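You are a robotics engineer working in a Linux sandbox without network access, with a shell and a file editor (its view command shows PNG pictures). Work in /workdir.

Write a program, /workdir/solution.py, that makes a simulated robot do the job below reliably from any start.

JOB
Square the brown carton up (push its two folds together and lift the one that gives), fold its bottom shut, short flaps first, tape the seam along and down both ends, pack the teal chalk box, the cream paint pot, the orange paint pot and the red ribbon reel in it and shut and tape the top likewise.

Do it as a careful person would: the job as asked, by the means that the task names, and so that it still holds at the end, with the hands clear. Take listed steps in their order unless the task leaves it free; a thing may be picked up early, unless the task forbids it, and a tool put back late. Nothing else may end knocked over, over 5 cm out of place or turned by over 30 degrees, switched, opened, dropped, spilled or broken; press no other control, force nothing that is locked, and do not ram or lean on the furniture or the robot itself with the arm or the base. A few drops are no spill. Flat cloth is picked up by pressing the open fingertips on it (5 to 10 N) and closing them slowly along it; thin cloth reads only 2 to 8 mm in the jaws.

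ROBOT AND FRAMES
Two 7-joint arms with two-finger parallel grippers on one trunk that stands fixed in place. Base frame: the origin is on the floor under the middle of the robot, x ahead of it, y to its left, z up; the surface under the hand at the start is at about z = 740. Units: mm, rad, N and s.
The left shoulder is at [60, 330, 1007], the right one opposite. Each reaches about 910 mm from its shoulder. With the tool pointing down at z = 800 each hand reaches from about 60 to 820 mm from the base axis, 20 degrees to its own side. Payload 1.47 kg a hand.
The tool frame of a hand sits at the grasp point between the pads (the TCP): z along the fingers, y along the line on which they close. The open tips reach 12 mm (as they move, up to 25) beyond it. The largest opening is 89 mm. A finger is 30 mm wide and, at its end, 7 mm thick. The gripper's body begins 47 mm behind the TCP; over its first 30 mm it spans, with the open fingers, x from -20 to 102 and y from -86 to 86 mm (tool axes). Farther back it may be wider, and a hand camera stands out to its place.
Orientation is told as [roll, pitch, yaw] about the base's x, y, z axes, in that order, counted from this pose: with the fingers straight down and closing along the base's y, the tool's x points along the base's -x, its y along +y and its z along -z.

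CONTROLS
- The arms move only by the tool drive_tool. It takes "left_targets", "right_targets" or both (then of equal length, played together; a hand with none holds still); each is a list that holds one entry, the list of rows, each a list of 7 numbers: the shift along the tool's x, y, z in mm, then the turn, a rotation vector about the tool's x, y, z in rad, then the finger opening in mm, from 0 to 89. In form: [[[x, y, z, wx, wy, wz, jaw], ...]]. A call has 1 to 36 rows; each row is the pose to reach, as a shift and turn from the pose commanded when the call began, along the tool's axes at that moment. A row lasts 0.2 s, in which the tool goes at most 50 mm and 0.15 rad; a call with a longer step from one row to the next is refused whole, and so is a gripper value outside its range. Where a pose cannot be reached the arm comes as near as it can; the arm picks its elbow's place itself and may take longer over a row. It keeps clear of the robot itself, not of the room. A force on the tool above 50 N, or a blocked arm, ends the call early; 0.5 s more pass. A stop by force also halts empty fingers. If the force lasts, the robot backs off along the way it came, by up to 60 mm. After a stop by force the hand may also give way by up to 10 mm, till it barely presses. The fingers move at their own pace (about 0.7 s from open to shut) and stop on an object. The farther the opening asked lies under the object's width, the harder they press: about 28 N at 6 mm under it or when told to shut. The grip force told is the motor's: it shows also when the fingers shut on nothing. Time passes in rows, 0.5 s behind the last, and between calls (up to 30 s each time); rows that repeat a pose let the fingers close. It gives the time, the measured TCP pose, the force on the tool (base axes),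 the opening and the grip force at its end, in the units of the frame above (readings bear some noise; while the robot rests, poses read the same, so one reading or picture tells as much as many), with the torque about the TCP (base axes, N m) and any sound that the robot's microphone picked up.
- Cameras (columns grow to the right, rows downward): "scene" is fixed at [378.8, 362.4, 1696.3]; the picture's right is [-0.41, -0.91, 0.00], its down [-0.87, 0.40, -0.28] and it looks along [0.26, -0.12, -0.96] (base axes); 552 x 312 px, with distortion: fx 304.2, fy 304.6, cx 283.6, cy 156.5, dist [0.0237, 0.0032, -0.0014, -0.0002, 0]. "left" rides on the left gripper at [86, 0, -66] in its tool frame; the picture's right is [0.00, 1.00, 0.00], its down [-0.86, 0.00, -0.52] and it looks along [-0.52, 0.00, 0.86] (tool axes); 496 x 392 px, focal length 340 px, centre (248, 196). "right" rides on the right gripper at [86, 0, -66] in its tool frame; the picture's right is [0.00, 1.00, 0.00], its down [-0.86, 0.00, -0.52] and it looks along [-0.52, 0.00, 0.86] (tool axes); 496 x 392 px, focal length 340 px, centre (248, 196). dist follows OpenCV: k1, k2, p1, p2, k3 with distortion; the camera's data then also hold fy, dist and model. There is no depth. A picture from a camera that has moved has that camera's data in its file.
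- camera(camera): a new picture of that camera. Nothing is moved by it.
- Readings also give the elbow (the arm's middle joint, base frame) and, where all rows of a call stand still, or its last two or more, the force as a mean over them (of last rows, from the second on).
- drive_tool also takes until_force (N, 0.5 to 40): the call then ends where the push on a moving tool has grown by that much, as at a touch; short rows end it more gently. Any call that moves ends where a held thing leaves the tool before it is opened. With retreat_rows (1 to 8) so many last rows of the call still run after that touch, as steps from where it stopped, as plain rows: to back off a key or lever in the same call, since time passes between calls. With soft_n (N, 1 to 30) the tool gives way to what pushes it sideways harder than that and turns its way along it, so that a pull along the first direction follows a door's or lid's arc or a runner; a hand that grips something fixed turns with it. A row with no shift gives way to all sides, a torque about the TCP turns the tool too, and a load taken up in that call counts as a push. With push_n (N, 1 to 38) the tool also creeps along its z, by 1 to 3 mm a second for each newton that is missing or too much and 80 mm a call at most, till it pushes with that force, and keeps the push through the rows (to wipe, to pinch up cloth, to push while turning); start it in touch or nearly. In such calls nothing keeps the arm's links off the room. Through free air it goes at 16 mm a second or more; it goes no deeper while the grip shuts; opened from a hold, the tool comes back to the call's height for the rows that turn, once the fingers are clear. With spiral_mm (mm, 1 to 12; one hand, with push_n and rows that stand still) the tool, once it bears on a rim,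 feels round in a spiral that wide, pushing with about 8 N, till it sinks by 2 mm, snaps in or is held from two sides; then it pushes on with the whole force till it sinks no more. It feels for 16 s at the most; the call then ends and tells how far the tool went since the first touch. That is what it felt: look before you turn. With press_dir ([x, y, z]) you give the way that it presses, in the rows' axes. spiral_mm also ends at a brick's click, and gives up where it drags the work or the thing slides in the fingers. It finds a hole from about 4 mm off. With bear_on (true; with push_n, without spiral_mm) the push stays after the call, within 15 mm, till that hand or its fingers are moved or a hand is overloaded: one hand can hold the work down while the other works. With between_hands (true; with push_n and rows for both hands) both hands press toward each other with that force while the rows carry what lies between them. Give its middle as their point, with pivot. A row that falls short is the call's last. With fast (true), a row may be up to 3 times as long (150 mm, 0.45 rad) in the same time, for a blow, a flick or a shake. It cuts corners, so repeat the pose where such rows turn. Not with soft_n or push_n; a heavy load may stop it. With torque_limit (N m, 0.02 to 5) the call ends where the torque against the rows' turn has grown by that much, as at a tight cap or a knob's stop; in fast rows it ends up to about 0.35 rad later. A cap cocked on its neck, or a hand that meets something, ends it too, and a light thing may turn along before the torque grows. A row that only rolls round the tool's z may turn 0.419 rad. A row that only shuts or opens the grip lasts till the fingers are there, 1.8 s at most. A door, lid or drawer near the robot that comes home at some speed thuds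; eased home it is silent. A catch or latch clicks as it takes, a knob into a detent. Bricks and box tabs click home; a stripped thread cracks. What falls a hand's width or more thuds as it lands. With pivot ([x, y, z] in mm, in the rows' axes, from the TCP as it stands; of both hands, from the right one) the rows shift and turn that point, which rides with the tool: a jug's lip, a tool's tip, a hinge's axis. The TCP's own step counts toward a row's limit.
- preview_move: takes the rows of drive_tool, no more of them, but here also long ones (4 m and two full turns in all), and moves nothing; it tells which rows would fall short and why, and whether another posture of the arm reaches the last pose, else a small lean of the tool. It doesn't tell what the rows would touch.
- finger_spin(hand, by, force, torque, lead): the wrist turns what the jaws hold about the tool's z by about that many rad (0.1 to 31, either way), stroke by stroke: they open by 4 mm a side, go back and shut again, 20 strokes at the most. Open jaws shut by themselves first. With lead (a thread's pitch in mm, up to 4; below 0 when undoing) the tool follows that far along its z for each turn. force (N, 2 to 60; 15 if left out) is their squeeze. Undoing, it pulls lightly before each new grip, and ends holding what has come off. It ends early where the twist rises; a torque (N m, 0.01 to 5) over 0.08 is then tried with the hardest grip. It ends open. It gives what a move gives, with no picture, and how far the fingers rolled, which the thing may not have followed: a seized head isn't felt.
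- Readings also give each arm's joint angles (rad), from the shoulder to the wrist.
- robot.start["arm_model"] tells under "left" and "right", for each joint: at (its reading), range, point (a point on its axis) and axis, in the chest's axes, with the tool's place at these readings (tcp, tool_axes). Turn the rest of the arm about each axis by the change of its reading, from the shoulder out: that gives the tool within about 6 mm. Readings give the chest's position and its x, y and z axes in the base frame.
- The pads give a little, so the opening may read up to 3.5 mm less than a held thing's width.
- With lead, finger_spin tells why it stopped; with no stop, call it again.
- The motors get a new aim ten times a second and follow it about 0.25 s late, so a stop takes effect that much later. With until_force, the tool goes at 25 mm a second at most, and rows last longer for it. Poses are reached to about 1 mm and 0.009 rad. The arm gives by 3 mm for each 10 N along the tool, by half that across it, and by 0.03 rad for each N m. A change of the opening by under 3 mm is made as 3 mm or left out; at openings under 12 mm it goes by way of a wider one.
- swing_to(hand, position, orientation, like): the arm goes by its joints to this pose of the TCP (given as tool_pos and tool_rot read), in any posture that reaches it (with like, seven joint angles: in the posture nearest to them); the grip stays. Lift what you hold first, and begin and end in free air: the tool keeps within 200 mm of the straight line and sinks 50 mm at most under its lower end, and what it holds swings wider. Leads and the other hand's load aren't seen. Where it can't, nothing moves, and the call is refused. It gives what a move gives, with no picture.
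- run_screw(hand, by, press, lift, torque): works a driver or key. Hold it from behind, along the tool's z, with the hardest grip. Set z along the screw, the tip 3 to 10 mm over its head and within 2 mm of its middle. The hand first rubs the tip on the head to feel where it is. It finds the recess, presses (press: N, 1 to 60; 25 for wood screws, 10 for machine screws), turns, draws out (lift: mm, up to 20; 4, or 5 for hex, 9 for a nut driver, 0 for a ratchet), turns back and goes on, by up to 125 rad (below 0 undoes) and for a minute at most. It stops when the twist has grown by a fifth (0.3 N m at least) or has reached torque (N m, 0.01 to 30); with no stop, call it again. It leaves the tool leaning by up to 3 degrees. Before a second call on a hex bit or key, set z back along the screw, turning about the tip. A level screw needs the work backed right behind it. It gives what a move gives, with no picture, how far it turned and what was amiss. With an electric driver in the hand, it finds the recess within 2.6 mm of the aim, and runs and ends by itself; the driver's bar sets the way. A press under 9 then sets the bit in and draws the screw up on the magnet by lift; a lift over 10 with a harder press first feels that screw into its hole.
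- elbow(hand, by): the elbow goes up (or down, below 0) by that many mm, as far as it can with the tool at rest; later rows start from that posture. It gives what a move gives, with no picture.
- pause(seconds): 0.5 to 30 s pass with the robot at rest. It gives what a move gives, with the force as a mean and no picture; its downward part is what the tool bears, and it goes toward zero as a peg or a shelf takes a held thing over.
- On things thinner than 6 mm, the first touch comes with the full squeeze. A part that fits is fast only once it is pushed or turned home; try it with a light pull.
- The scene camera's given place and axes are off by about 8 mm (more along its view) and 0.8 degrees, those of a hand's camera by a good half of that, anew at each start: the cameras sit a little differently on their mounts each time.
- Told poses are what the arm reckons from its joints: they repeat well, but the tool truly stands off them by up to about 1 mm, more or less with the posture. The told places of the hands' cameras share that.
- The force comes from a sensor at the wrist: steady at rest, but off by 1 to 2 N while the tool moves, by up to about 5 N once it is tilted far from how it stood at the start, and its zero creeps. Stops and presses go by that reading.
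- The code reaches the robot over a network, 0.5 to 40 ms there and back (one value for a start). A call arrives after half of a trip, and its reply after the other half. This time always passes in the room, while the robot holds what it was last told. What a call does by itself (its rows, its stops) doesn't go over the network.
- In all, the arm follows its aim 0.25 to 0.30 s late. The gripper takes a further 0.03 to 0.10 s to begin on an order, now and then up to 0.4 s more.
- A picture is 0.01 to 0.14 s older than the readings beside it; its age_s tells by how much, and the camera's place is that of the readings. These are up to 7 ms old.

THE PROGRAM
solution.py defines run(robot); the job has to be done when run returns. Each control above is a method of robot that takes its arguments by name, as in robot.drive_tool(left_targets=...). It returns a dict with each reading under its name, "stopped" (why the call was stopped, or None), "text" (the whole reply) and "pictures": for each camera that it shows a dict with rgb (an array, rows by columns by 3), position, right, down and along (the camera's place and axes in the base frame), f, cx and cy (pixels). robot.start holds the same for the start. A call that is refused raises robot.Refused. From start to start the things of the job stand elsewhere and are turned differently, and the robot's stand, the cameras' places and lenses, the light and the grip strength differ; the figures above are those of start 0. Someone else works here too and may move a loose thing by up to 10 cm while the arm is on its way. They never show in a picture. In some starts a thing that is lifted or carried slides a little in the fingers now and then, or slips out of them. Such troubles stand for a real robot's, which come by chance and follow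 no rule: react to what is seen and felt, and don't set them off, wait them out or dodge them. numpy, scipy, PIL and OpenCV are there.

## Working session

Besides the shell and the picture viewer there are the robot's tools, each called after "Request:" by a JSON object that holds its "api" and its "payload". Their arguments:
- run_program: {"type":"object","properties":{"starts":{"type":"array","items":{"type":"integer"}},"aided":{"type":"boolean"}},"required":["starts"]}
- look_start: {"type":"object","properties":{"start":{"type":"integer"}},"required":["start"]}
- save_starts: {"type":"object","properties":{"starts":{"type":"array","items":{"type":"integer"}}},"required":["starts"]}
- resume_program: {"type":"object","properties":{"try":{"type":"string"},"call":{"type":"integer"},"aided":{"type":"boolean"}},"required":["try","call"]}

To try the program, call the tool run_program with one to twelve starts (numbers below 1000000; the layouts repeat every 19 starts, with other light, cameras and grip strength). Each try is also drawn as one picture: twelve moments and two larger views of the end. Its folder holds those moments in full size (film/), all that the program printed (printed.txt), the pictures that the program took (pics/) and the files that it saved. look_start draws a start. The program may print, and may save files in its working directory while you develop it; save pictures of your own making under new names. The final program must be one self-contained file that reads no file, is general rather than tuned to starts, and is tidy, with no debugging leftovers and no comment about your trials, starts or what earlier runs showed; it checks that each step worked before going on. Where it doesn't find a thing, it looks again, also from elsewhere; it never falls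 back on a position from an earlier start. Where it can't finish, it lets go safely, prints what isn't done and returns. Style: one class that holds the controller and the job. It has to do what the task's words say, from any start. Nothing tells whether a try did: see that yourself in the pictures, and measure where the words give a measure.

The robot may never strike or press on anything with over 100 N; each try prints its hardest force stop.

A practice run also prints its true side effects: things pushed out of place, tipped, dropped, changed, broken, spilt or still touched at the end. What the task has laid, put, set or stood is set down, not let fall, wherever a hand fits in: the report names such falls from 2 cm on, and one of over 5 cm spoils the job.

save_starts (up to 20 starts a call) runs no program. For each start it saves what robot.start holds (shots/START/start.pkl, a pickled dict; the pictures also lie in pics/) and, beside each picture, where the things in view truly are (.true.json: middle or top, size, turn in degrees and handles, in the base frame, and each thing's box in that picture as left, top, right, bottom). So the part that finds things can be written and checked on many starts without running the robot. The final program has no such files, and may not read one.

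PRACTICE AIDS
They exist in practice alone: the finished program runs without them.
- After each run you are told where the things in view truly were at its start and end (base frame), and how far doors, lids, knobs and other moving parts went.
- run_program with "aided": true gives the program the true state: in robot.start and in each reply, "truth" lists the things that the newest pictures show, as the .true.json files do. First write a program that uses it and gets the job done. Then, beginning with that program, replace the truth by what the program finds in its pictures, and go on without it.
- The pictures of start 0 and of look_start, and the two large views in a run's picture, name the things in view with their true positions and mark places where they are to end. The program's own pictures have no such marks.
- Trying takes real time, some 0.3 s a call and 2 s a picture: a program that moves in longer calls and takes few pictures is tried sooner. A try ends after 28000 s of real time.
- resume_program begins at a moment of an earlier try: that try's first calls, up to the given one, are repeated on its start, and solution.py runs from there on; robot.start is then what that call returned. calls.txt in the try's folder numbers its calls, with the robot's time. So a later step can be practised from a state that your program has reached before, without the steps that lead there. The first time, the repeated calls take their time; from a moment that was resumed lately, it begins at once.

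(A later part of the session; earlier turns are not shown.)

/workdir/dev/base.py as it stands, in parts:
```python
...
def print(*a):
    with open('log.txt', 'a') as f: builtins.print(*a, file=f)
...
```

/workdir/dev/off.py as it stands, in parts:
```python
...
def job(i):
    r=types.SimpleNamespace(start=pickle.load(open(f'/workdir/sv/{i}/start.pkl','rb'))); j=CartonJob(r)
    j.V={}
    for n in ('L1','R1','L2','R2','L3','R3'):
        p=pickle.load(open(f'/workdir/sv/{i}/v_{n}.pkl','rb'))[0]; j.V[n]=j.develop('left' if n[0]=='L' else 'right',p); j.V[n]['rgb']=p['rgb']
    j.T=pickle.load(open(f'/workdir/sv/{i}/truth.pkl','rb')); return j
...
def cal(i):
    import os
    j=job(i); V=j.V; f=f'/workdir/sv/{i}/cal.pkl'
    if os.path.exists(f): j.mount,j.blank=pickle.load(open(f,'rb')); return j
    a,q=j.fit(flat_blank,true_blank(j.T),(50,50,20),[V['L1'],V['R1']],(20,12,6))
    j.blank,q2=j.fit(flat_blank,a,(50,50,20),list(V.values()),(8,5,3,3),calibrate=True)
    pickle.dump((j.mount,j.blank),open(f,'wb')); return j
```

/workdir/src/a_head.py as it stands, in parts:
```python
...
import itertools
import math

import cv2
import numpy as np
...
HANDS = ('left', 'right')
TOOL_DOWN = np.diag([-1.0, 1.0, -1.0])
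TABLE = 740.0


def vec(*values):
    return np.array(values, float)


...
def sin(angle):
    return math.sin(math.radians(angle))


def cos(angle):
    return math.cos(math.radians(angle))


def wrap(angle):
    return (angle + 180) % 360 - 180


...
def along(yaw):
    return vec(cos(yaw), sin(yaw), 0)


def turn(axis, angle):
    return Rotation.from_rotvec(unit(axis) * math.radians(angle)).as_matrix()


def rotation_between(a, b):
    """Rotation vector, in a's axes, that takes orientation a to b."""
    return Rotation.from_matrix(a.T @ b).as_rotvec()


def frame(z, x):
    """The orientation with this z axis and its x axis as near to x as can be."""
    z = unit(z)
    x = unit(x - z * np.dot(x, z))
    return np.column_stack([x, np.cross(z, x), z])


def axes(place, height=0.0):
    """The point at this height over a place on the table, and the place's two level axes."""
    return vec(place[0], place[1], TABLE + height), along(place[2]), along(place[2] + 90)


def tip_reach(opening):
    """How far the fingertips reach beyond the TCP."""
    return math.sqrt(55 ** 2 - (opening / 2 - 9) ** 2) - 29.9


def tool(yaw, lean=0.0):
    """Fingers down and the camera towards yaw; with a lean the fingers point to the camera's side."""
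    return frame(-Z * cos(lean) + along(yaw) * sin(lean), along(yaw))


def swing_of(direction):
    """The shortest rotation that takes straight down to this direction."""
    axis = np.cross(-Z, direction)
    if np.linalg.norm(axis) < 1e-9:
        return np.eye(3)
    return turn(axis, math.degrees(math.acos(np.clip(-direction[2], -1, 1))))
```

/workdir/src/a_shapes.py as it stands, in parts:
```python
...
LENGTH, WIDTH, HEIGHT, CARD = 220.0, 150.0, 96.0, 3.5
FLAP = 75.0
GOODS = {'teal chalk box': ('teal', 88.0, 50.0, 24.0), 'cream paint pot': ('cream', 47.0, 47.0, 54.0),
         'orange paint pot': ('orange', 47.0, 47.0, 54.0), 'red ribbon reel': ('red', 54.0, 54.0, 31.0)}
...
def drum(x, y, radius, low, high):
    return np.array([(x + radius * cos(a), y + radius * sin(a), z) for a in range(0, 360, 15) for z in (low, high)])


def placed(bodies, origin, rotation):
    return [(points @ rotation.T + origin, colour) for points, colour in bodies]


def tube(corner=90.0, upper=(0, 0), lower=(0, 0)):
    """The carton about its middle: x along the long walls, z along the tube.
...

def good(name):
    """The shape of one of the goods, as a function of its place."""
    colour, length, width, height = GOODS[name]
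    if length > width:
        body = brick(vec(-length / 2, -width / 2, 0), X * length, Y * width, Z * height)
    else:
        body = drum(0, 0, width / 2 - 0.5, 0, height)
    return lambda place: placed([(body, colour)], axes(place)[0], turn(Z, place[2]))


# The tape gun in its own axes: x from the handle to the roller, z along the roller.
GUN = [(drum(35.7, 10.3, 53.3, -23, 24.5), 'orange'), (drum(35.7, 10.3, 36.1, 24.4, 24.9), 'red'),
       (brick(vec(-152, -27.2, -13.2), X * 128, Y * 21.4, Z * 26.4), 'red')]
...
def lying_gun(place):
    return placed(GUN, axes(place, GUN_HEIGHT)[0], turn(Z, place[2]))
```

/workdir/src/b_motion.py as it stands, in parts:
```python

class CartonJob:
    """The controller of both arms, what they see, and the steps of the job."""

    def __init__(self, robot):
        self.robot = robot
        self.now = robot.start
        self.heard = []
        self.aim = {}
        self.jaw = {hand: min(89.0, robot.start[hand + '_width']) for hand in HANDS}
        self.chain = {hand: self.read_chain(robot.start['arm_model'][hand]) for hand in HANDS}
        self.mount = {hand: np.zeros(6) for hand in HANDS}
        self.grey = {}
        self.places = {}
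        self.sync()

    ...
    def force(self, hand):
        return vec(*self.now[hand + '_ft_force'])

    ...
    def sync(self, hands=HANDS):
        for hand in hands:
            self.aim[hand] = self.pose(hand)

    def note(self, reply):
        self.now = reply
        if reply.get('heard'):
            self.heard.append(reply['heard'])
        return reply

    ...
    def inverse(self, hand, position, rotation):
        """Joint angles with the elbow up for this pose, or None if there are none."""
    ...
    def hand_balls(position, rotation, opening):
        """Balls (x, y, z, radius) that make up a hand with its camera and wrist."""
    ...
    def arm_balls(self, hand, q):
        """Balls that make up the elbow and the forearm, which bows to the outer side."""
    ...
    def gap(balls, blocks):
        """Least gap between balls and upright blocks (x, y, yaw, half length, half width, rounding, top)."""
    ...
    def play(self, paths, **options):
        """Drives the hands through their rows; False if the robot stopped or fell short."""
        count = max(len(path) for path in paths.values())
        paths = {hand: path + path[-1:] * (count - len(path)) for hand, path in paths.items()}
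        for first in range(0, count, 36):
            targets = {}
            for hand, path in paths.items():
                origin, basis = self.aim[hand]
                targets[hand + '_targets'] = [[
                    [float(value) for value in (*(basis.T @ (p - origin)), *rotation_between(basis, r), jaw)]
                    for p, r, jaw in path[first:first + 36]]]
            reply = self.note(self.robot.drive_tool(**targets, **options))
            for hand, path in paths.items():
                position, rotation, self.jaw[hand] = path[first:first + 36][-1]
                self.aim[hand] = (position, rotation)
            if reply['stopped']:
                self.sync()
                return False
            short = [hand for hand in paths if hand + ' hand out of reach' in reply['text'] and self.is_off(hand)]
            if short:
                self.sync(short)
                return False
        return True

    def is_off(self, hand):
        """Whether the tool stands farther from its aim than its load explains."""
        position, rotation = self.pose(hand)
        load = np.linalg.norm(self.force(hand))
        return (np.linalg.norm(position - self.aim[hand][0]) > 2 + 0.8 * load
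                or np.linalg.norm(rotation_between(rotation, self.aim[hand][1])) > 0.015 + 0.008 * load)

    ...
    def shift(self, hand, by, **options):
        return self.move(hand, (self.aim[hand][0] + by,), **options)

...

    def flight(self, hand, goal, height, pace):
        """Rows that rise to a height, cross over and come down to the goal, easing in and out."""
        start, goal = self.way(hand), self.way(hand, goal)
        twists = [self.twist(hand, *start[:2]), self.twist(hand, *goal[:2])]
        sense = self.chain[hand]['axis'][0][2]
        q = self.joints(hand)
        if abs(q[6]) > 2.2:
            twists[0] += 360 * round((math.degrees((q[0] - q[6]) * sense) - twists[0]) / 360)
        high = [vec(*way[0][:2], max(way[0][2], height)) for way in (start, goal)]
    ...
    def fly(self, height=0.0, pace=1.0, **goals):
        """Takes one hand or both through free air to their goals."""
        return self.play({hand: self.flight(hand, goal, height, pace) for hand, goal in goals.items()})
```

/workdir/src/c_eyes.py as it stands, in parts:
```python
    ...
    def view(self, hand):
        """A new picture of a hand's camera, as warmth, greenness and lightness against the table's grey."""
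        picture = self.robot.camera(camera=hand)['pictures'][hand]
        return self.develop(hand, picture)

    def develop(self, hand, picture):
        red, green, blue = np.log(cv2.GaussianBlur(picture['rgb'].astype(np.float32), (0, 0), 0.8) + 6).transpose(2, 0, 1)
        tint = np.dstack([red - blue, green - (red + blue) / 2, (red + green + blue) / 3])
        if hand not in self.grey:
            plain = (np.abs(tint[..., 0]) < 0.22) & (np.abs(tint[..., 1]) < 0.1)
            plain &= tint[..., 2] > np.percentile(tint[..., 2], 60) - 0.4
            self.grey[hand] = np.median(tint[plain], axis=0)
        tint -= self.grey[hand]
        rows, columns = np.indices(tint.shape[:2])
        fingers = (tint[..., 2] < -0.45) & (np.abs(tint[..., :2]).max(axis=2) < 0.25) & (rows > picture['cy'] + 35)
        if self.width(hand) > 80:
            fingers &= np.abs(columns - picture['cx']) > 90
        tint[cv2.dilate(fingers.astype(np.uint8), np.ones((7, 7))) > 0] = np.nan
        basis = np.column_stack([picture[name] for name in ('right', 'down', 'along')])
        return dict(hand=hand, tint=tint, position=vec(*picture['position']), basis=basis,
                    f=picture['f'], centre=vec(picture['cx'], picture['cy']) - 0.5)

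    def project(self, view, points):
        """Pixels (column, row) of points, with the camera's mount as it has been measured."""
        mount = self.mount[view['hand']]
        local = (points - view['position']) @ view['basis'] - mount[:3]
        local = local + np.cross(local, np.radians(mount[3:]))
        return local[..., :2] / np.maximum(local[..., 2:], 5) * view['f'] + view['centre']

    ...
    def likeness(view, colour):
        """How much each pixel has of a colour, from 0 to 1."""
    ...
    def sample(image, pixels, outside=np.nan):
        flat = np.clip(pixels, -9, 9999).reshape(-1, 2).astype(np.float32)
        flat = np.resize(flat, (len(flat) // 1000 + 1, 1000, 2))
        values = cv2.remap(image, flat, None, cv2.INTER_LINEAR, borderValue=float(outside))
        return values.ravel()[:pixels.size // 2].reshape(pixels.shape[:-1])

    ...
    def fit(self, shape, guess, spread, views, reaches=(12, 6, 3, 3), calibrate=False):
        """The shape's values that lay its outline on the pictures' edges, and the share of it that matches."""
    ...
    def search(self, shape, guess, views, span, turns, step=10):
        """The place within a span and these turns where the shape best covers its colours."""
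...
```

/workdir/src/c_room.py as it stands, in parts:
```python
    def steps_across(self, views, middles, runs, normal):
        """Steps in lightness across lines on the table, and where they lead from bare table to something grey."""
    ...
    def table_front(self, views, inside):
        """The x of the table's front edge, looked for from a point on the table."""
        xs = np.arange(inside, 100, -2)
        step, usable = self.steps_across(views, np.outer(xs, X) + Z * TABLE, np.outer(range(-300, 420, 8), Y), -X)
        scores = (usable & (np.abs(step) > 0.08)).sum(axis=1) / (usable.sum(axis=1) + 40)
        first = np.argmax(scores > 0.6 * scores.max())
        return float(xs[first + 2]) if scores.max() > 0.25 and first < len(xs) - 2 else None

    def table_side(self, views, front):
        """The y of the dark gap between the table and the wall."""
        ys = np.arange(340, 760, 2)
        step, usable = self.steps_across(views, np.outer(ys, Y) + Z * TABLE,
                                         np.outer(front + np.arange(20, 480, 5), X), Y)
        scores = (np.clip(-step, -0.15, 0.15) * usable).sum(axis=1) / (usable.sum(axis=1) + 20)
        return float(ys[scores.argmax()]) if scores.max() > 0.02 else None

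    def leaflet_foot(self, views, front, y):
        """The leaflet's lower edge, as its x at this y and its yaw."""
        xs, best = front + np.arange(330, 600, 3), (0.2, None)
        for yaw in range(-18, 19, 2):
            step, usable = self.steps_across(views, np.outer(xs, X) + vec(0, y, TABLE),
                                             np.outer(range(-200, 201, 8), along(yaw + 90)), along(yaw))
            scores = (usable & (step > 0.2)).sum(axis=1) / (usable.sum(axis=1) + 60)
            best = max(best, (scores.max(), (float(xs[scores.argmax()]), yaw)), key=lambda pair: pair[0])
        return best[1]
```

```bash
cd /workdir
python3 - <<'E'
s=open('src/a_shapes.py').read()
s=s.replace('''def good(name):''','''def standing_tube(values):
    """The carton on its open flaps, at (x, y, yaw, corner angle, folds of the short and long upper flaps)."""
    return placed(tube(values[3], values[4:6]), axes(values, HEIGHT / 2 + FLAP)[0], turn(Z, values[2]))


def carton_on_end(place):
    """The carton on a short wall, with its shut end ahead."""
    middle, u, v = axes(place, LENGTH / 2 + CARD)
    return placed(tube(90, (90, 90)), middle, np.column_stack([-Z, v, u]))


def upright_carton(values):
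    """The carton on its shut bottom; values as for the standing tube."""
    return placed(tube(values[3], values[4:6], (90, 90)), axes(values, HEIGHT / 2 + CARD)[0], turn(Z, values[2]))


def good(name):''')
s+='''

def gun_frame(u, slope):
    """The gun's axes with its roller across u and its handle raised by slope from the direction against u."""
    x = u * cos(slope) - Z * sin(slope)
    y = u * sin(slope) + Z * cos(slope)
    return np.column_stack([x, y, np.cross(x, y)])
'''
open('src/a_shapes.py','w').write(s)

s=open('src/a_head.py').read()
s=s.replace("TABLE = 740.0\n","TABLE = 740.0\nCAMERA_PLACE, CAMERA_TILT = np.array([86.0, 0.0, -66.0]), 31.1\nFINGER_EDGE = 13.6\n")
s=s.replace("import math\n","import math\nimport re\n")
s=s.replace('''def swing_of(direction):''','''def viewpoint(target, yaw=0.0, tilt=0.0, distance=400.0):
    """The way point from which the camera sees a target, from the side at yaw and tilt off the vertical."""
    rotation = tool(yaw, CAMERA_TILT - tilt - 4)
    return target + (Z * cos(tilt) + along(yaw) * sin(tilt)) * distance - rotation @ CAMERA_PLACE, rotation, 89


def palm_frame(out, tilt, forth=-Z, camera=1):
    """Both fingers' side edges face against out and lean in by tilt; the camera is outside (1) or inside (-1)."""
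    return frame(forth * cos(tilt) - out * sin(tilt), out * camera)


def palm(point, out, tilt, forth=-Z, camera=1):
    """The way point that sets the inner corners of the half open fingertips on both sides of a point."""
    rotation = palm_frame(out, tilt, forth, camera)
    return point - rotation @ vec(-FINGER_EDGE * camera, 0, tip_reach(60)), rotation, 60


def on_flap(hinge, out, fold, lever, rotation, opening=0, off=0.0):
    """The way point with the fingertips on the outside of a flap that is folded so far, at lever from its hinge."""
    normal = out * cos(fold) + Z * sin(fold)
    bulk = 15 * abs(rotation[:, 0] @ normal) + (opening / 2 + 5) * abs(rotation[:, 1] @ normal)
    tip = hinge + (Z * cos(fold) - out * sin(fold)) * lever + normal * (3.5 + off + bulk)
    return tip - rotation[:, 2] * tip_reach(opening), rotation, opening


def raised(way, by):
    return (way[0] + Z * by, *way[1:])


def swing_of(direction):''')
open('src/a_head.py','w').write(s)

s=open('src/b_motion.py').read()
s=s.replace('''class CartonJob:''','''class Unfinished(Exception):
    """A step of the job could not be done."""


class CartonJob:''')
s=s.replace('''        self.places = {}
''','''        self.held = {}
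        self.places = {}
        self.front = self.side = self.leaflet = self.station = None
        self.carton = self.shape = self.seat = None
''')
old=s[s.index("        for first in range(0, count, 36):\n            targets"):s.index("    def is_off")]
new='''        first = alarms = 0
        while first < count:
            targets = {}
            for hand, path in paths.items():
                origin, basis = self.aim[hand]
                targets[hand + '_targets'] = [[
                    [float(value) for value in (*(basis.T @ (p - origin)), *rotation_between(basis, r), jaw)]
                    for p, r, jaw in path[first:first + 36]]]
            reply = self.note(self.robot.drive_tool(**targets, **options))
            for hand, path in paths.items():
                position, rotation, self.jaw[hand] = path[first:first + 36][-1]
                self.aim[hand] = (position, rotation)
            if reply['stopped']:
                self.sync()
                row = re.search(r'row (\\d+)', reply['stopped'])
                alarms += 1
                if 'left the tool' not in reply['stopped'] or self.held or not row or alarms > 4:
                    return False
                first += max(0, int(row.group(1)) - 2)
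                continue
            short = [hand for hand in paths if hand + ' hand out of reach' in reply['text'] and self.is_off(hand)]
            if short:
                self.sync(short)
                return False
            first += 36
        return True

'''
s=s.replace(old,new)
s=s.replace('''    def flight(self''','''    def touch(self, hand, by, force):
        """Moves gently until the hand meets something; False if it doesn't."""
        self.shift(hand, by, step=2, until_force=force)
        return bool(self.now['stopped'])

    def press(self, hand, direction, force, give, zero, most=4.0):
        """Moves along a direction until the hand pushes with a force; give is the mm that a newton takes."""
        for _ in range(7):
            missing = force + (self.force(hand) - zero) @ direction
            if abs(missing) < 0.25 + 0.05 * force:
                return True
            self.shift(hand, direction * np.clip(missing * give, -most, most), step=3, rest=3)
        return abs(force + (self.force(hand) - zero) @ direction) < 0.25 * force

    def flight(self''')
open('src/b_motion.py','w').write(s)

s=open('src/c_room.py').read()
old=s[s.index("    def leaflet_foot"):]
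new='''    def leaflet_foot(self, views, front, y):
        """The middle and the yaw of the leaflet's lower edge, looked for about this y."""
        xs, best = front + np.arange(330, 600, 3), (0.2, None)
        for yaw, aside in itertools.product(range(-18, 19, 2), range(-90, 91, 30)):
            step, usable = self.steps_across(views, np.outer(xs, X) + vec(0, y + aside, TABLE),
                                             np.outer(range(-204, 205, 12), along(yaw + 90)), along(yaw))
            marked = usable & (step > 0.15)
            scores = (marked.sum(axis=1) - (usable & ~marked).sum(axis=1) / 2) / 50
            if scores.max() > best[0]:
                best = (scores.max(), (float(xs[scores.argmax()]), y + aside, yaw))
        return best[1]

'''
s=s.replace(old,new)
open('src/c_room.py','w').write(s)
E
cat > src/d_find.py <<'E'
    # Finding things

    def look(self, height=1080.0, **ways):
        """Flies the hands to their viewpoints and returns what they see."""
        if not self.fly(height, **ways) and len(ways) > 1:
            for hand, way in ways.items():
                self.fly(height, **{hand: way})
        return [self.view(hand) for hand in ways]

    def overhead(self, hand, x, y, distance=420.0):
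        """A view straight down on a point of the table, or from as near to it as the arm gets."""
        way = viewpoint(vec(x, min(y, (self.side or 475) - 170), TABLE), distance=distance)
        while self.inverse(hand, *way[:2]) is None and way[0][0] > 300:
            way = (way[0] - X * 20, *way[1:])
        return self.look(**{hand: way})

    def park(self, *hands):
        for hand in hands:
            self.fly(1080, **{hand: (vec(330, 250 if hand == 'left' else -270, 1100), tool(0), 89)})

    def locate(self, shape, guess, spread, views, span=130, turns=range(-30, 31, 6), least=0.6):
        """The values of a shape near a guess or else within a span of it; None if the pictures don't show it."""
        values, share = self.fit(shape, guess, spread, views)
        if share < 0.85 and span:
            other = self.fit(shape, self.search(shape, guess, views, span, turns), spread, views)
            values, share = max((values, share), other, key=lambda pair: pair[1])
        return values if share > least else None

    def slot_is_left(self, place, views):
        """Whether the dark slots between the blank's upper flaps lie on the side against its yaw."""
        middle, u, v = axes(place, 11)
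        darkness = []
        for side in (-1, 1):
            points = middle + np.array([[u * (side * 35 + a) + v * b for a in range(-8, 9)]
                                        for b in (-110, -90, -70, 70, 90, 110)])
            light = np.vstack([self.sample(view['tint'][..., 2].copy(), self.project(view, points)) for view in views])
            darkness.append(np.nan_to_num(np.ptp(light, axis=1)).sum())
        return darkness[0] > darkness[1]

    def survey(self):
        """Finds the blank, measures the cameras' mounts on it, and maps the table and the things on it."""
        for x in (500, 620, 400):
            views = self.look(right=(vec(x, -120, 1090), tool(-90), 89)) + self.look(left=(vec(x, 220, 1090), tool(90), 89))
            blank = self.search(flat_blank, (x, 50, -90), views, 240, range(-90, 90, 8), 20)
            blank, share = self.fit(flat_blank, blank, (50, 50, 20), views, (20, 12, 6, 5), calibrate=True)
            if share > 0.6:
                break
        else:
            raise Unfinished("the flat carton wasn't found")
        x, y = np.clip(blank[0], 420, 600), np.clip(blank[1], -40, 140)
        self.park('right')
        views += self.look(left=(vec(x, y + 10, 1080), tool(-90), 89))
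        views += self.look(0, left=(vec(x - 40, y + 120, 900), tool(0, 10), 89))
        left = self.overhead('left', x - 60, 300) + self.overhead('left', x + 130, 300)
        views += self.look(right=(vec(x, y - 80, 1080), tool(90), 89))
        views += self.look(0, right=(vec(x - 40, y - 110, 920), tool(0, 10), 89))
        right = self.overhead('right', x + 130, y - 60) + self.overhead('right', x + 20, y - 310)
        views += left + right
        blank, _ = self.fit(flat_blank, blank, (50, 50, 20), views, (8, 5, 3, 3), calibrate=True)
        blank[2] = wrap(blank[2] + (90 if self.slot_is_left(blank, views[:2]) else 270)) - 90
        self.carton, self.shape = blank, flat_blank
        self.front = self.table_front(views, round(blank[0]) - 60) or blank[0] - 130
        self.side = self.table_side(left, self.front) or 450.0
        self.leaflet = self.leaflet_foot(views, self.front, self.side - 480) or (self.front + 375, self.side - 480, 0)
        for name in GOODS:
            self.places[name] = self.spot(name, left)
        self.places['gun'] = self.spot_gun(right[1:])
        for name in [name for name, place in self.places.items() if place is None]:
            self.find(name)

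    def blobs(self, view, colour, height):
        """Points at a height under the middles of a picture's patches of a colour."""
        mask = cv2.morphologyEx((self.likeness(view, colour) > 0.6).astype(np.uint8), cv2.MORPH_OPEN, np.ones((4, 4)))
        _, _, stats, middles = cv2.connectedComponentsWithStats(cv2.dilate(mask, np.ones((7, 7))))
        for area, middle in zip(stats[1:, 4], middles[1:]):
            ray = view['basis'] @ vec(*((middle - view['centre']) / view['f']), 1)
            depth = (TABLE + height - view['position'][2]) / ray[2]
            if depth > 0 and 900 < area * (depth / view['f']) ** 2 < 14000:
                yield view['position'] + ray * depth

    def spot(self, name, views):
        """Where one of the goods stands on the table, or None."""
        colour, length, width, height = GOODS[name]
        shape, best = good(name), (0.55, None)
        for point in [point for view in views for point in self.blobs(view, colour, height * 0.7)]:
            if self.front - 10 < point[0] < self.front + 540 and self.side - 640 < point[1] < self.side + 10:
                guess = self.search(shape, (*point[:2], 0), views, 16, range(0, 180, 10) if length > width else [0], 4)
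                place, share = self.fit(shape, guess, (20, 20, 20), views, (8, 5, 3))
                if share > best[0]:
                    best = (share, place)
        return best[1]

    def spot_gun(self, views):
        """Where the tape gun lies, or None."""
        best = (0.55, None)
        for hub in [point for view in views for point in self.blobs(view, 'red', 54)]:
            def about_hub(values):
                return lying_gun((*(vec(*values[:2], 0) - turn(Z, values[2]) @ GUN_HUB)[:2], values[2]))

            values = self.search(about_hub, (*hub[:2], 0), views, 8, range(-180, 180, 5), 8)
            values, share = self.fit(about_hub, values, (20, 20, 20), views)
            if share > best[0]:
                best = (share, vec(*(vec(*values[:2], 0) - turn(Z, values[2]) @ GUN_HUB)[:2], values[2]))
        return best[1]

    def find(self, name):
        """Looks for the gun or one of the goods, first where it last was."""
        hand, y = ('right', self.side - 780) if name == 'gun' else ('left', self.side - 170)
        last = [self.places[name][:2]] if self.places.get(name) is not None else []
        inward = -150 if hand == 'left' else 150
        for x, y in last + [(self.front + depth, y + aside) for aside in (0, inward) for depth in (300, 140, 430)]:
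            views = self.overhead(hand, x, y, 400)
            place = self.spot_gun(views) if name == 'gun' else self.spot(name, views)
            if place is not None:
                self.places[name] = place
                return place
        raise Unfinished(f"the {name} wasn't found")

    def find_carton(self, shape, guess, spread):
        """Looks at the carton from both sides; returns its values and the views."""
        height = np.mean([points[:, 2].mean() for points, _ in shape(guess)])
        for yaws, tilt, distance in (((100, -80), 33, 430), ((125, -110), 30, 460), ((70, -130), 25, 400)):
            target = vec(guess[0], guess[1], height)
            ways = [viewpoint(target, yaw, tilt, distance) for yaw in yaws]
            for hand, way in zip(HANDS, ways):
                while self.inverse(hand, *way[:2]) is None and way[0][0] > 300:
                    way[0][0] -= 15
            views = self.look(**dict(zip(HANDS, ways)))
            values = self.locate(shape, guess, spread, views)
            if values is not None:
                self.carton, self.shape = values, shape
                return views
        raise Unfinished("the carton isn't as it should be")

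    def obstacles(self, *without):
        """Blocks for the wall, the leaflet, what stands behind and on the far right, and the loose things."""
        foot, forth, _ = axes(self.leaflet)
        blocks = [(500, self.side + 510, 0, 2000, 500, 0, 3000), (500, self.side - 1245, 0, 2000, 300, 0, 835),
                  (self.front + 720, self.side - 130, 0, 200, 130, 0, 835)]
        blocks += [(*(foot + forth * (back + 100))[:2], self.leaflet[2], 100, 235, 0, top)
                   for back, top in ((-5, 790), (12, 845), (32, 900), (52, 955), (72, 1010))]
        for name, place in self.places.items():
            if name in without or place is None:
                continue
            if name == 'gun':
                middle, u, v = axes(place)
                blocks += [(*(middle + u * a + v * b)[:2], place[2], *size) for a, b, *size in (
                    (36, 10, 0, 0, 54, 798), (-88, -17, 65, 11, 0, 783), (55, -25, 100, 25, 13, 798))]
            else:
                _, length, width, height = GOODS[name]
                size = (length / 2, width / 2, 0) if length > width else (0, 0, width / 2)
                blocks.append((*place[:3], *size, TABLE + height))
        return blocks

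    @staticmethod
    def rim_balls(place, length, width):
        """Small balls round a footprint on the table."""
        middle, u, v = axes(place, 10)
        rim = [(a, b) for a in np.linspace(-1, 1, 15) for b in (-1, 1)]
        rim += [(a, b) for a in (-1, 1) for b in np.linspace(-0.8, 0.8, 9)]
        return np.array([(*(middle + u * a * length / 2 + v * b * width / 2), 1) for a, b in rim])

    def room_for(self, hand, way, blocks):
        """The gap that hand and forearm keep at a way point; far below zero if it is out of reach."""
        q = self.inverse(hand, *way[:2])
        if q is None:
            return -100.0
        return self.gap(np.vstack([self.hand_balls(*way), self.arm_balls(hand, q)]), blocks)

E
python3 - <<'E'
s=open('/workdir/src/a_shapes.py').read()
s=s.replace('''GUN = [(drum(35.7, 10.3, 53.3, -23, 24.5), 'orange'), (drum(35.7, 10.3, 36.1, 24.4, 24.9), 'red'),''','''GUN_HUB = vec(35.7, 10.3, 0)
GUN = [(drum(*GUN_HUB[:2], 53.3, -23, 24.5), 'orange'), (drum(*GUN_HUB[:2], 36.1, 24.4, 24.9), 'red'),''')
open('/workdir/src/a_shapes.py','w').write(s)
E
cat > dev/t6.py <<'E'
from off import *
for i in range(19):
    j=cal(i); V=j.V; A=list(V.values()); t0=time.time()
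    j.front=j.table_front(A,round(j.blank[0])-60); j.side=j.table_side([V['L3']],j.front); j.leaflet=j.leaflet_foot(A,j.front,j.side-480); t1=time.time()
    out=[]
    for n in GOODS:
        p=j.spot(n,[V['L3'],V['L2']]); out.append(None if p is None else int(np.linalg.norm(p[:2]-j.T[n]['centre'][:2])))
    g=j.spot_gun([V['R3']]); t=j.T['red tape gun']
    l=j.T.get('carton leaflet'); l=l and (vec(*l['centre'])-along(l['yaw']+90)*96.5)[:2]
    print(i,j.leaflet,l,j.slot_is_left(j.blank,A[:2]),j.slot_is_left(j.blank+[0,0,180],A[:2]),out,None if g is None else g-[*t['centre'][:2],t['yaw']],'%.1f %.1f'%(t1-t0,time.time()-t1))
    R=dict(front=j.front,side=j.side,leaflet=j.leaflet if l is None else (*l,j.T['carton leaflet']['yaw']+90),blank=j.blank,places={**{n:vec(*j.T[n]['centre'][:2],j.T[n]['yaw']) for n in GOODS},'gun':vec(*t['centre'][:2],t['yaw'])})
    R['leaflet']=R['leaflet'] or (876,50,0)
    pickle.dump(R,open(f'/workdir/sv/{i}/room.pkl','wb'))
E
cd dev; python3 t6.py
```

```text
0 (854.0, 138.0, -6) [844.2  80.8] True False [3, 3, 2, None] [ 0.6 -1.1  0.1] 2.3 0.3
1 (692.0, 24.0, 4) [687.9  -4.4] True False [1, 0, 0, 1] [-0.1 -1.  -0.5] 2.2 0.3
2 (726.0, 96.0, 12) [725.6  64.9] True False [2, 2, 1, 1] [ 2.4 -0.  -0.3] 2.2 0.3
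3 (734.0, 26.0, 0) [727.5  25. ] True False [2, 1, 1, 1] [ 1.9  0.2 -0.4] 2.1 0.3
4 (756.0, 26.0, -8) [749.2  29.8] True False [1, 1, 2, 4] [ 62.4 -12.3 127.5] 2.2 0.3
5 (805.0, 154.0, 12) None True False [3, 2, 2, None] [3.  0.5 0. ] 2.1 0.3
6 (795.0, 126.0, -2) [787.6 115.4] True False [0, 1, 1, 1] [ 2.1 -0.3  0.5] 2.2 0.3
7 (893.0, 104.0, 0) None True False [0, 1, 1, None] [ 66.2  -7.2 122.6] 2.3 0.3
8 (819.0, 24.0, -4) [814.7  23.7] True False [3, 1, 2, 2] None 2.2 0.3
9 (759.0, 44.0, 8) [750.4  64.6] True False [0, 1, 1, 1] [ 0.7 -0.9 -0.4] 2.2 0.3
10 (718.0, 74.0, 0) [711.5  70.3] True False [0, 1, 0, 1] None 2.2 0.3
11 (883.0, 44.0, 0) None True False [1, 2, 1, None] [ 68.1   1.8 131.8] 2.2 0.3
12 (728.0, -66.0, 4) [718.6 -23.1] True False [1, 1, 0, 1] [ 2.2  0.6 -0.2] 2.2 0.3
13 (676.0, -8.0, 0) [669.5 -31. ] True False [2, 2, 2, None] [ 74.4   9.9 155.5] 2.1 0.3
14 (677.0, -92.0, -2) [672.5 -55.3] True False [1, 2, 1, 2] [ 2.9  0.6 -0.5] 2.2 0.3
15 (757.0, 102.0, 0) [752.5  91.7] True False [2, 3, 2, 4] [ 70.5   2.3 142.8] 2.2 0.3
16 (734.0, 104.0, 0) [727.5  75. ] True False [1, 1, 1, None] [  69.6   26.3 -188.7] 2.1 0.3
17 (869.0, 22.0, -2) [861.6  -5.9] True False [1, None, 2, 0] [ 1.5 -0.5  0.4] 2.2 0.3
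18 (743.0, 184.0, -2) [734.5 105.7] True False [0, 1, 1, 1] [ 1.5  0.8 -0.9] 2.2 0.3
```

```bash
cd /workdir && ls && ls src dev && wc -l src/*.py && cat src/a_head.py src/a_shapes.py
```

```text
__pycache__
dev
pics
runs
shots
solution.py
src
start0
sv
dev:
base.py
c1.py
col.py
e1.py
e10.py
e11.py
e12.py
e13.py
e14.py
e15.py
e16.py
e17.py
e18.py
e19.py
e2.py
e20.py
e21.py
e22.py
e23.py
e24.py
e25.py
e26.py
e27.py
e3.py
e4.py
e5.py
e6.py
e7.py
e8.py
e9.py
hook.py
lg.sh
mk.sh
mont.py
mv.sh
off.py
pk.py
shut.py
t1.py
t2.py
t3.py
t4.py
t5.py
t6.py
vis.py

src:
a_head.py
a_shapes.py
b_motion.py
c_eyes.py
c_room.py
d_find.py
  117 src/a_head.py
   97 src/a_shapes.py
  267 src/b_motion.py
  148 src/c_eyes.py
   38 src/c_room.py
  169 src/d_find.py
  836 total
"""Squares up a flat carton, tapes its bottom, packs four things in it and tapes its top.

Lengths are in mm and angles in degrees. A pose is (position, rotation matrix); a way point is
(position, rotation matrix, jaw opening). A place on the table is (x, y, yaw).
"""
import itertools
import math
import re

import cv2
import numpy as np
from scipy.optimize import least_squares
from scipy.spatial.transform import Rotation

X, Y, Z = np.eye(3)
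HANDS = ('left', 'right')
TOOL_DOWN = np.diag([-1.0, 1.0, -1.0])
TABLE = 740.0
CAMERA_PLACE, CAMERA_TILT = np.array([86.0, 0.0, -66.0]), 31.1
FINGER_EDGE = 13.6


def vec(*values):
    return np.array(values, float)


def unit(v):
    return np.asarray(v, float) / np.linalg.norm(v)


def sin(angle):
    return math.sin(math.radians(angle))


def cos(angle):
    return math.cos(math.radians(angle))


def wrap(angle):
    return (angle + 180) % 360 - 180


def heading(v):
    return math.degrees(math.atan2(v[1], v[0]))


def along(yaw):
    return vec(cos(yaw), sin(yaw), 0)


def turn(axis, angle):
    return Rotation.from_rotvec(unit(axis) * math.radians(angle)).as_matrix()


def rotation_between(a, b):
    """Rotation vector, in a's axes, that takes orientation a to b."""
    return Rotation.from_matrix(a.T @ b).as_rotvec()


def frame(z, x):
    """The orientation with this z axis and its x axis as near to x as can be."""
    z = unit(z)
    x = unit(x - z * np.dot(x, z))
    return np.column_stack([x, np.cross(z, x), z])


def axes(place, height=0.0):
    """The point at this height over a place on the table, and the place's two level axes."""
    return vec(place[0], place[1], TABLE + height), along(place[2]), along(place[2] + 90)


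def tip_reach(opening):
    """How far the fingertips reach beyond the TCP."""
    return math.sqrt(55 ** 2 - (opening / 2 - 9) ** 2) - 29.9


def tool(yaw, lean=0.0):
    """Fingers down and the camera towards yaw; with a lean the fingers point to the camera's side."""
    return frame(-Z * cos(lean) + along(yaw) * sin(lean), along(yaw))


def viewpoint(target, yaw=0.0, tilt=0.0, distance=400.0):
    """The way point from which the camera sees a target, from the side at yaw and tilt off the vertical."""
    rotation = tool(yaw, CAMERA_TILT - tilt - 4)
    return target + (Z * cos(tilt) + along(yaw) * sin(tilt)) * distance - rotation @ CAMERA_PLACE, rotation, 89


def palm_frame(out, tilt, forth=-Z, camera=1):
    """Both fingers' side edges face against out and lean in by tilt; the camera is outside (1) or inside (-1)."""
    return frame(forth * cos(tilt) - out * sin(tilt), out * camera)


def palm(point, out, tilt, forth=-Z, camera=1):
    """The way point that sets the inner corners of the half open fingertips on both sides of a point."""
    rotation = palm_frame(out, tilt, forth, camera)
    return point - rotation @ vec(-FINGER_EDGE * camera, 0, tip_reach(60)), rotation, 60


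def on_flap(hinge, out, fold, lever, rotation, opening=0, off=0.0):
    """The way point with the fingertips on the outside of a flap that is folded so far, at lever from its hinge."""
    normal = out * cos(fold) + Z * sin(fold)
    bulk = 15 * abs(rotation[:, 0] @ normal) + (opening / 2 + 5) * abs(rotation[:, 1] @ normal)
    tip = hinge + (Z * cos(fold) - out * sin(fold)) * lever + normal * (3.5 + off + bulk)
    return tip - rotation[:, 2] * tip_reach(opening), rotation, opening


def raised(way, by):
    return (way[0] + Z * by, *way[1:])


def swing_of(direction):
    """The shortest rotation that takes straight down to this direction."""
    axis = np.cross(-Z, direction)
    if np.linalg.norm(axis) < 1e-9:
        return np.eye(3)
    return turn(axis, math.degrees(math.acos(np.clip(-direction[2], -1, 1))))

# Shapes: each is a list of convex bodies (corner points, colour).

LENGTH, WIDTH, HEIGHT, CARD = 220.0, 150.0, 96.0, 3.5
FLAP = 75.0
GOODS = {'teal chalk box': ('teal', 88.0, 50.0, 24.0), 'cream paint pot': ('cream', 47.0, 47.0, 54.0),
         'orange paint pot': ('orange', 47.0, 47.0, 54.0), 'red ribbon reel': ('red', 54.0, 54.0, 31.0)}
COLOURS = {'card': (0.46, 0.04), 'orange': (1.05, 0.07), 'red': (0.72, -0.35), 'teal': (-0.42, 0.19),
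           'cream': (0.13, 0.03)}
CORNERS = np.array(list(itertools.product((0, 1), repeat=3)), float)


def brick(corner, *edges):
    return corner + CORNERS @ np.array(edges)


def drum(x, y, radius, low, high):
    return np.array([(x + radius * cos(a), y + radius * sin(a), z) for a in range(0, 360, 15) for z in (low, high)])


def placed(bodies, origin, rotation):
    return [(points @ rotation.T + origin, colour) for points, colour in bodies]


def tube(corner=90.0, upper=(0, 0), lower=(0, 0)):
    """The carton about its middle: x along the long walls, z along the tube.

    corner is the angle between its walls; upper and lower tell how far the (short, long) flaps are folded.
    """
    slant = along(corner) * WIDTH
    ring = np.array([0 * X, X * LENGTH, X * LENGTH + slant, slant]) - (X * LENGTH + slant) / 2
    bodies = []
    for i, start in enumerate(ring):
        side = ring[(i + 1) % 4] - start
        forth = unit(side)
        out = vec(forth[1], -forth[0], 0)
        bodies.append(brick(start - Z * HEIGHT / 2, side, out * CARD, Z * HEIGHT))
        for up, folds in ((Z, upper), (-Z, lower)):
            fold = folds[1 - i % 2]
            hinge = start + forth * 3 + up * (HEIGHT / 2 - CARD * (i % 2))
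            bodies.append(brick(hinge, side - forth * 6, (out * cos(fold) + up * sin(fold)) * CARD,
                                (up * cos(fold) - out * sin(fold)) * FLAP))
    return [(body, 'card') for body in bodies]


def lying_tube(values):
    """The carton on a long wall, at (x, y, yaw, corner angle); the flat blank is one such."""
    middle, u, v = axes(values, CARD + sin(values[3]) * WIDTH / 2)
    return placed(tube(values[3]), middle, np.column_stack([u, Z, -v]))


def flat_blank(values):
    return lying_tube((*values, 2.0))


def standing_tube(values):
    """The carton on its open flaps, at (x, y, yaw, corner angle, folds of the short and long upper flaps)."""
    return placed(tube(values[3], values[4:6]), axes(values, HEIGHT / 2 + FLAP)[0], turn(Z, values[2]))


def carton_on_end(place):
    """The carton on a short wall, with its shut end ahead."""
    middle, u, v = axes(place, LENGTH / 2 + CARD)
    return placed(tube(90, (90, 90)), middle, np.column_stack([-Z, v, u]))


def upright_carton(values):
    """The carton on its shut bottom; values as for the standing tube."""
    return placed(tube(values[3], values[4:6], (90, 90)), axes(values, HEIGHT / 2 + CARD)[0], turn(Z, values[2]))


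def good(name):
    """The shape of one of the goods, as a function of its place."""
    colour, length, width, height = GOODS[name]
    if length > width:
        body = brick(vec(-length / 2, -width / 2, 0), X * length, Y * width, Z * height)
    else:
        body = drum(0, 0, width / 2 - 0.5, 0, height)
    return lambda place: placed([(body, colour)], axes(place)[0], turn(Z, place[2]))


# The tape gun in its own axes: x from the handle to the roller, z along the roller.
GUN_HUB = vec(35.7, 10.3, 0)
GUN = [(drum(*GUN_HUB[:2], 53.3, -23, 24.5), 'orange'), (drum(*GUN_HUB[:2], 36.1, 24.4, 24.9), 'red'),
       (brick(vec(-152, -27.2, -13.2), X * 128, Y * 21.4, Z * 26.4), 'red')]
GUN_HEIGHT = 29.0
ROLLER = vec(141.5, -51, 0)


def lying_gun(place):
    return placed(GUN, axes(place, GUN_HEIGHT)[0], turn(Z, place[2]))


def gun_frame(u, slope):
    """The gun's axes with its roller across u and its handle raised by slope from the direction against u."""
    x = u * cos(slope) - Z * sin(slope)
    y = u * sin(slope) + Z * cos(slope)
    return np.column_stack([x, y, np.cross(x, y)])
```

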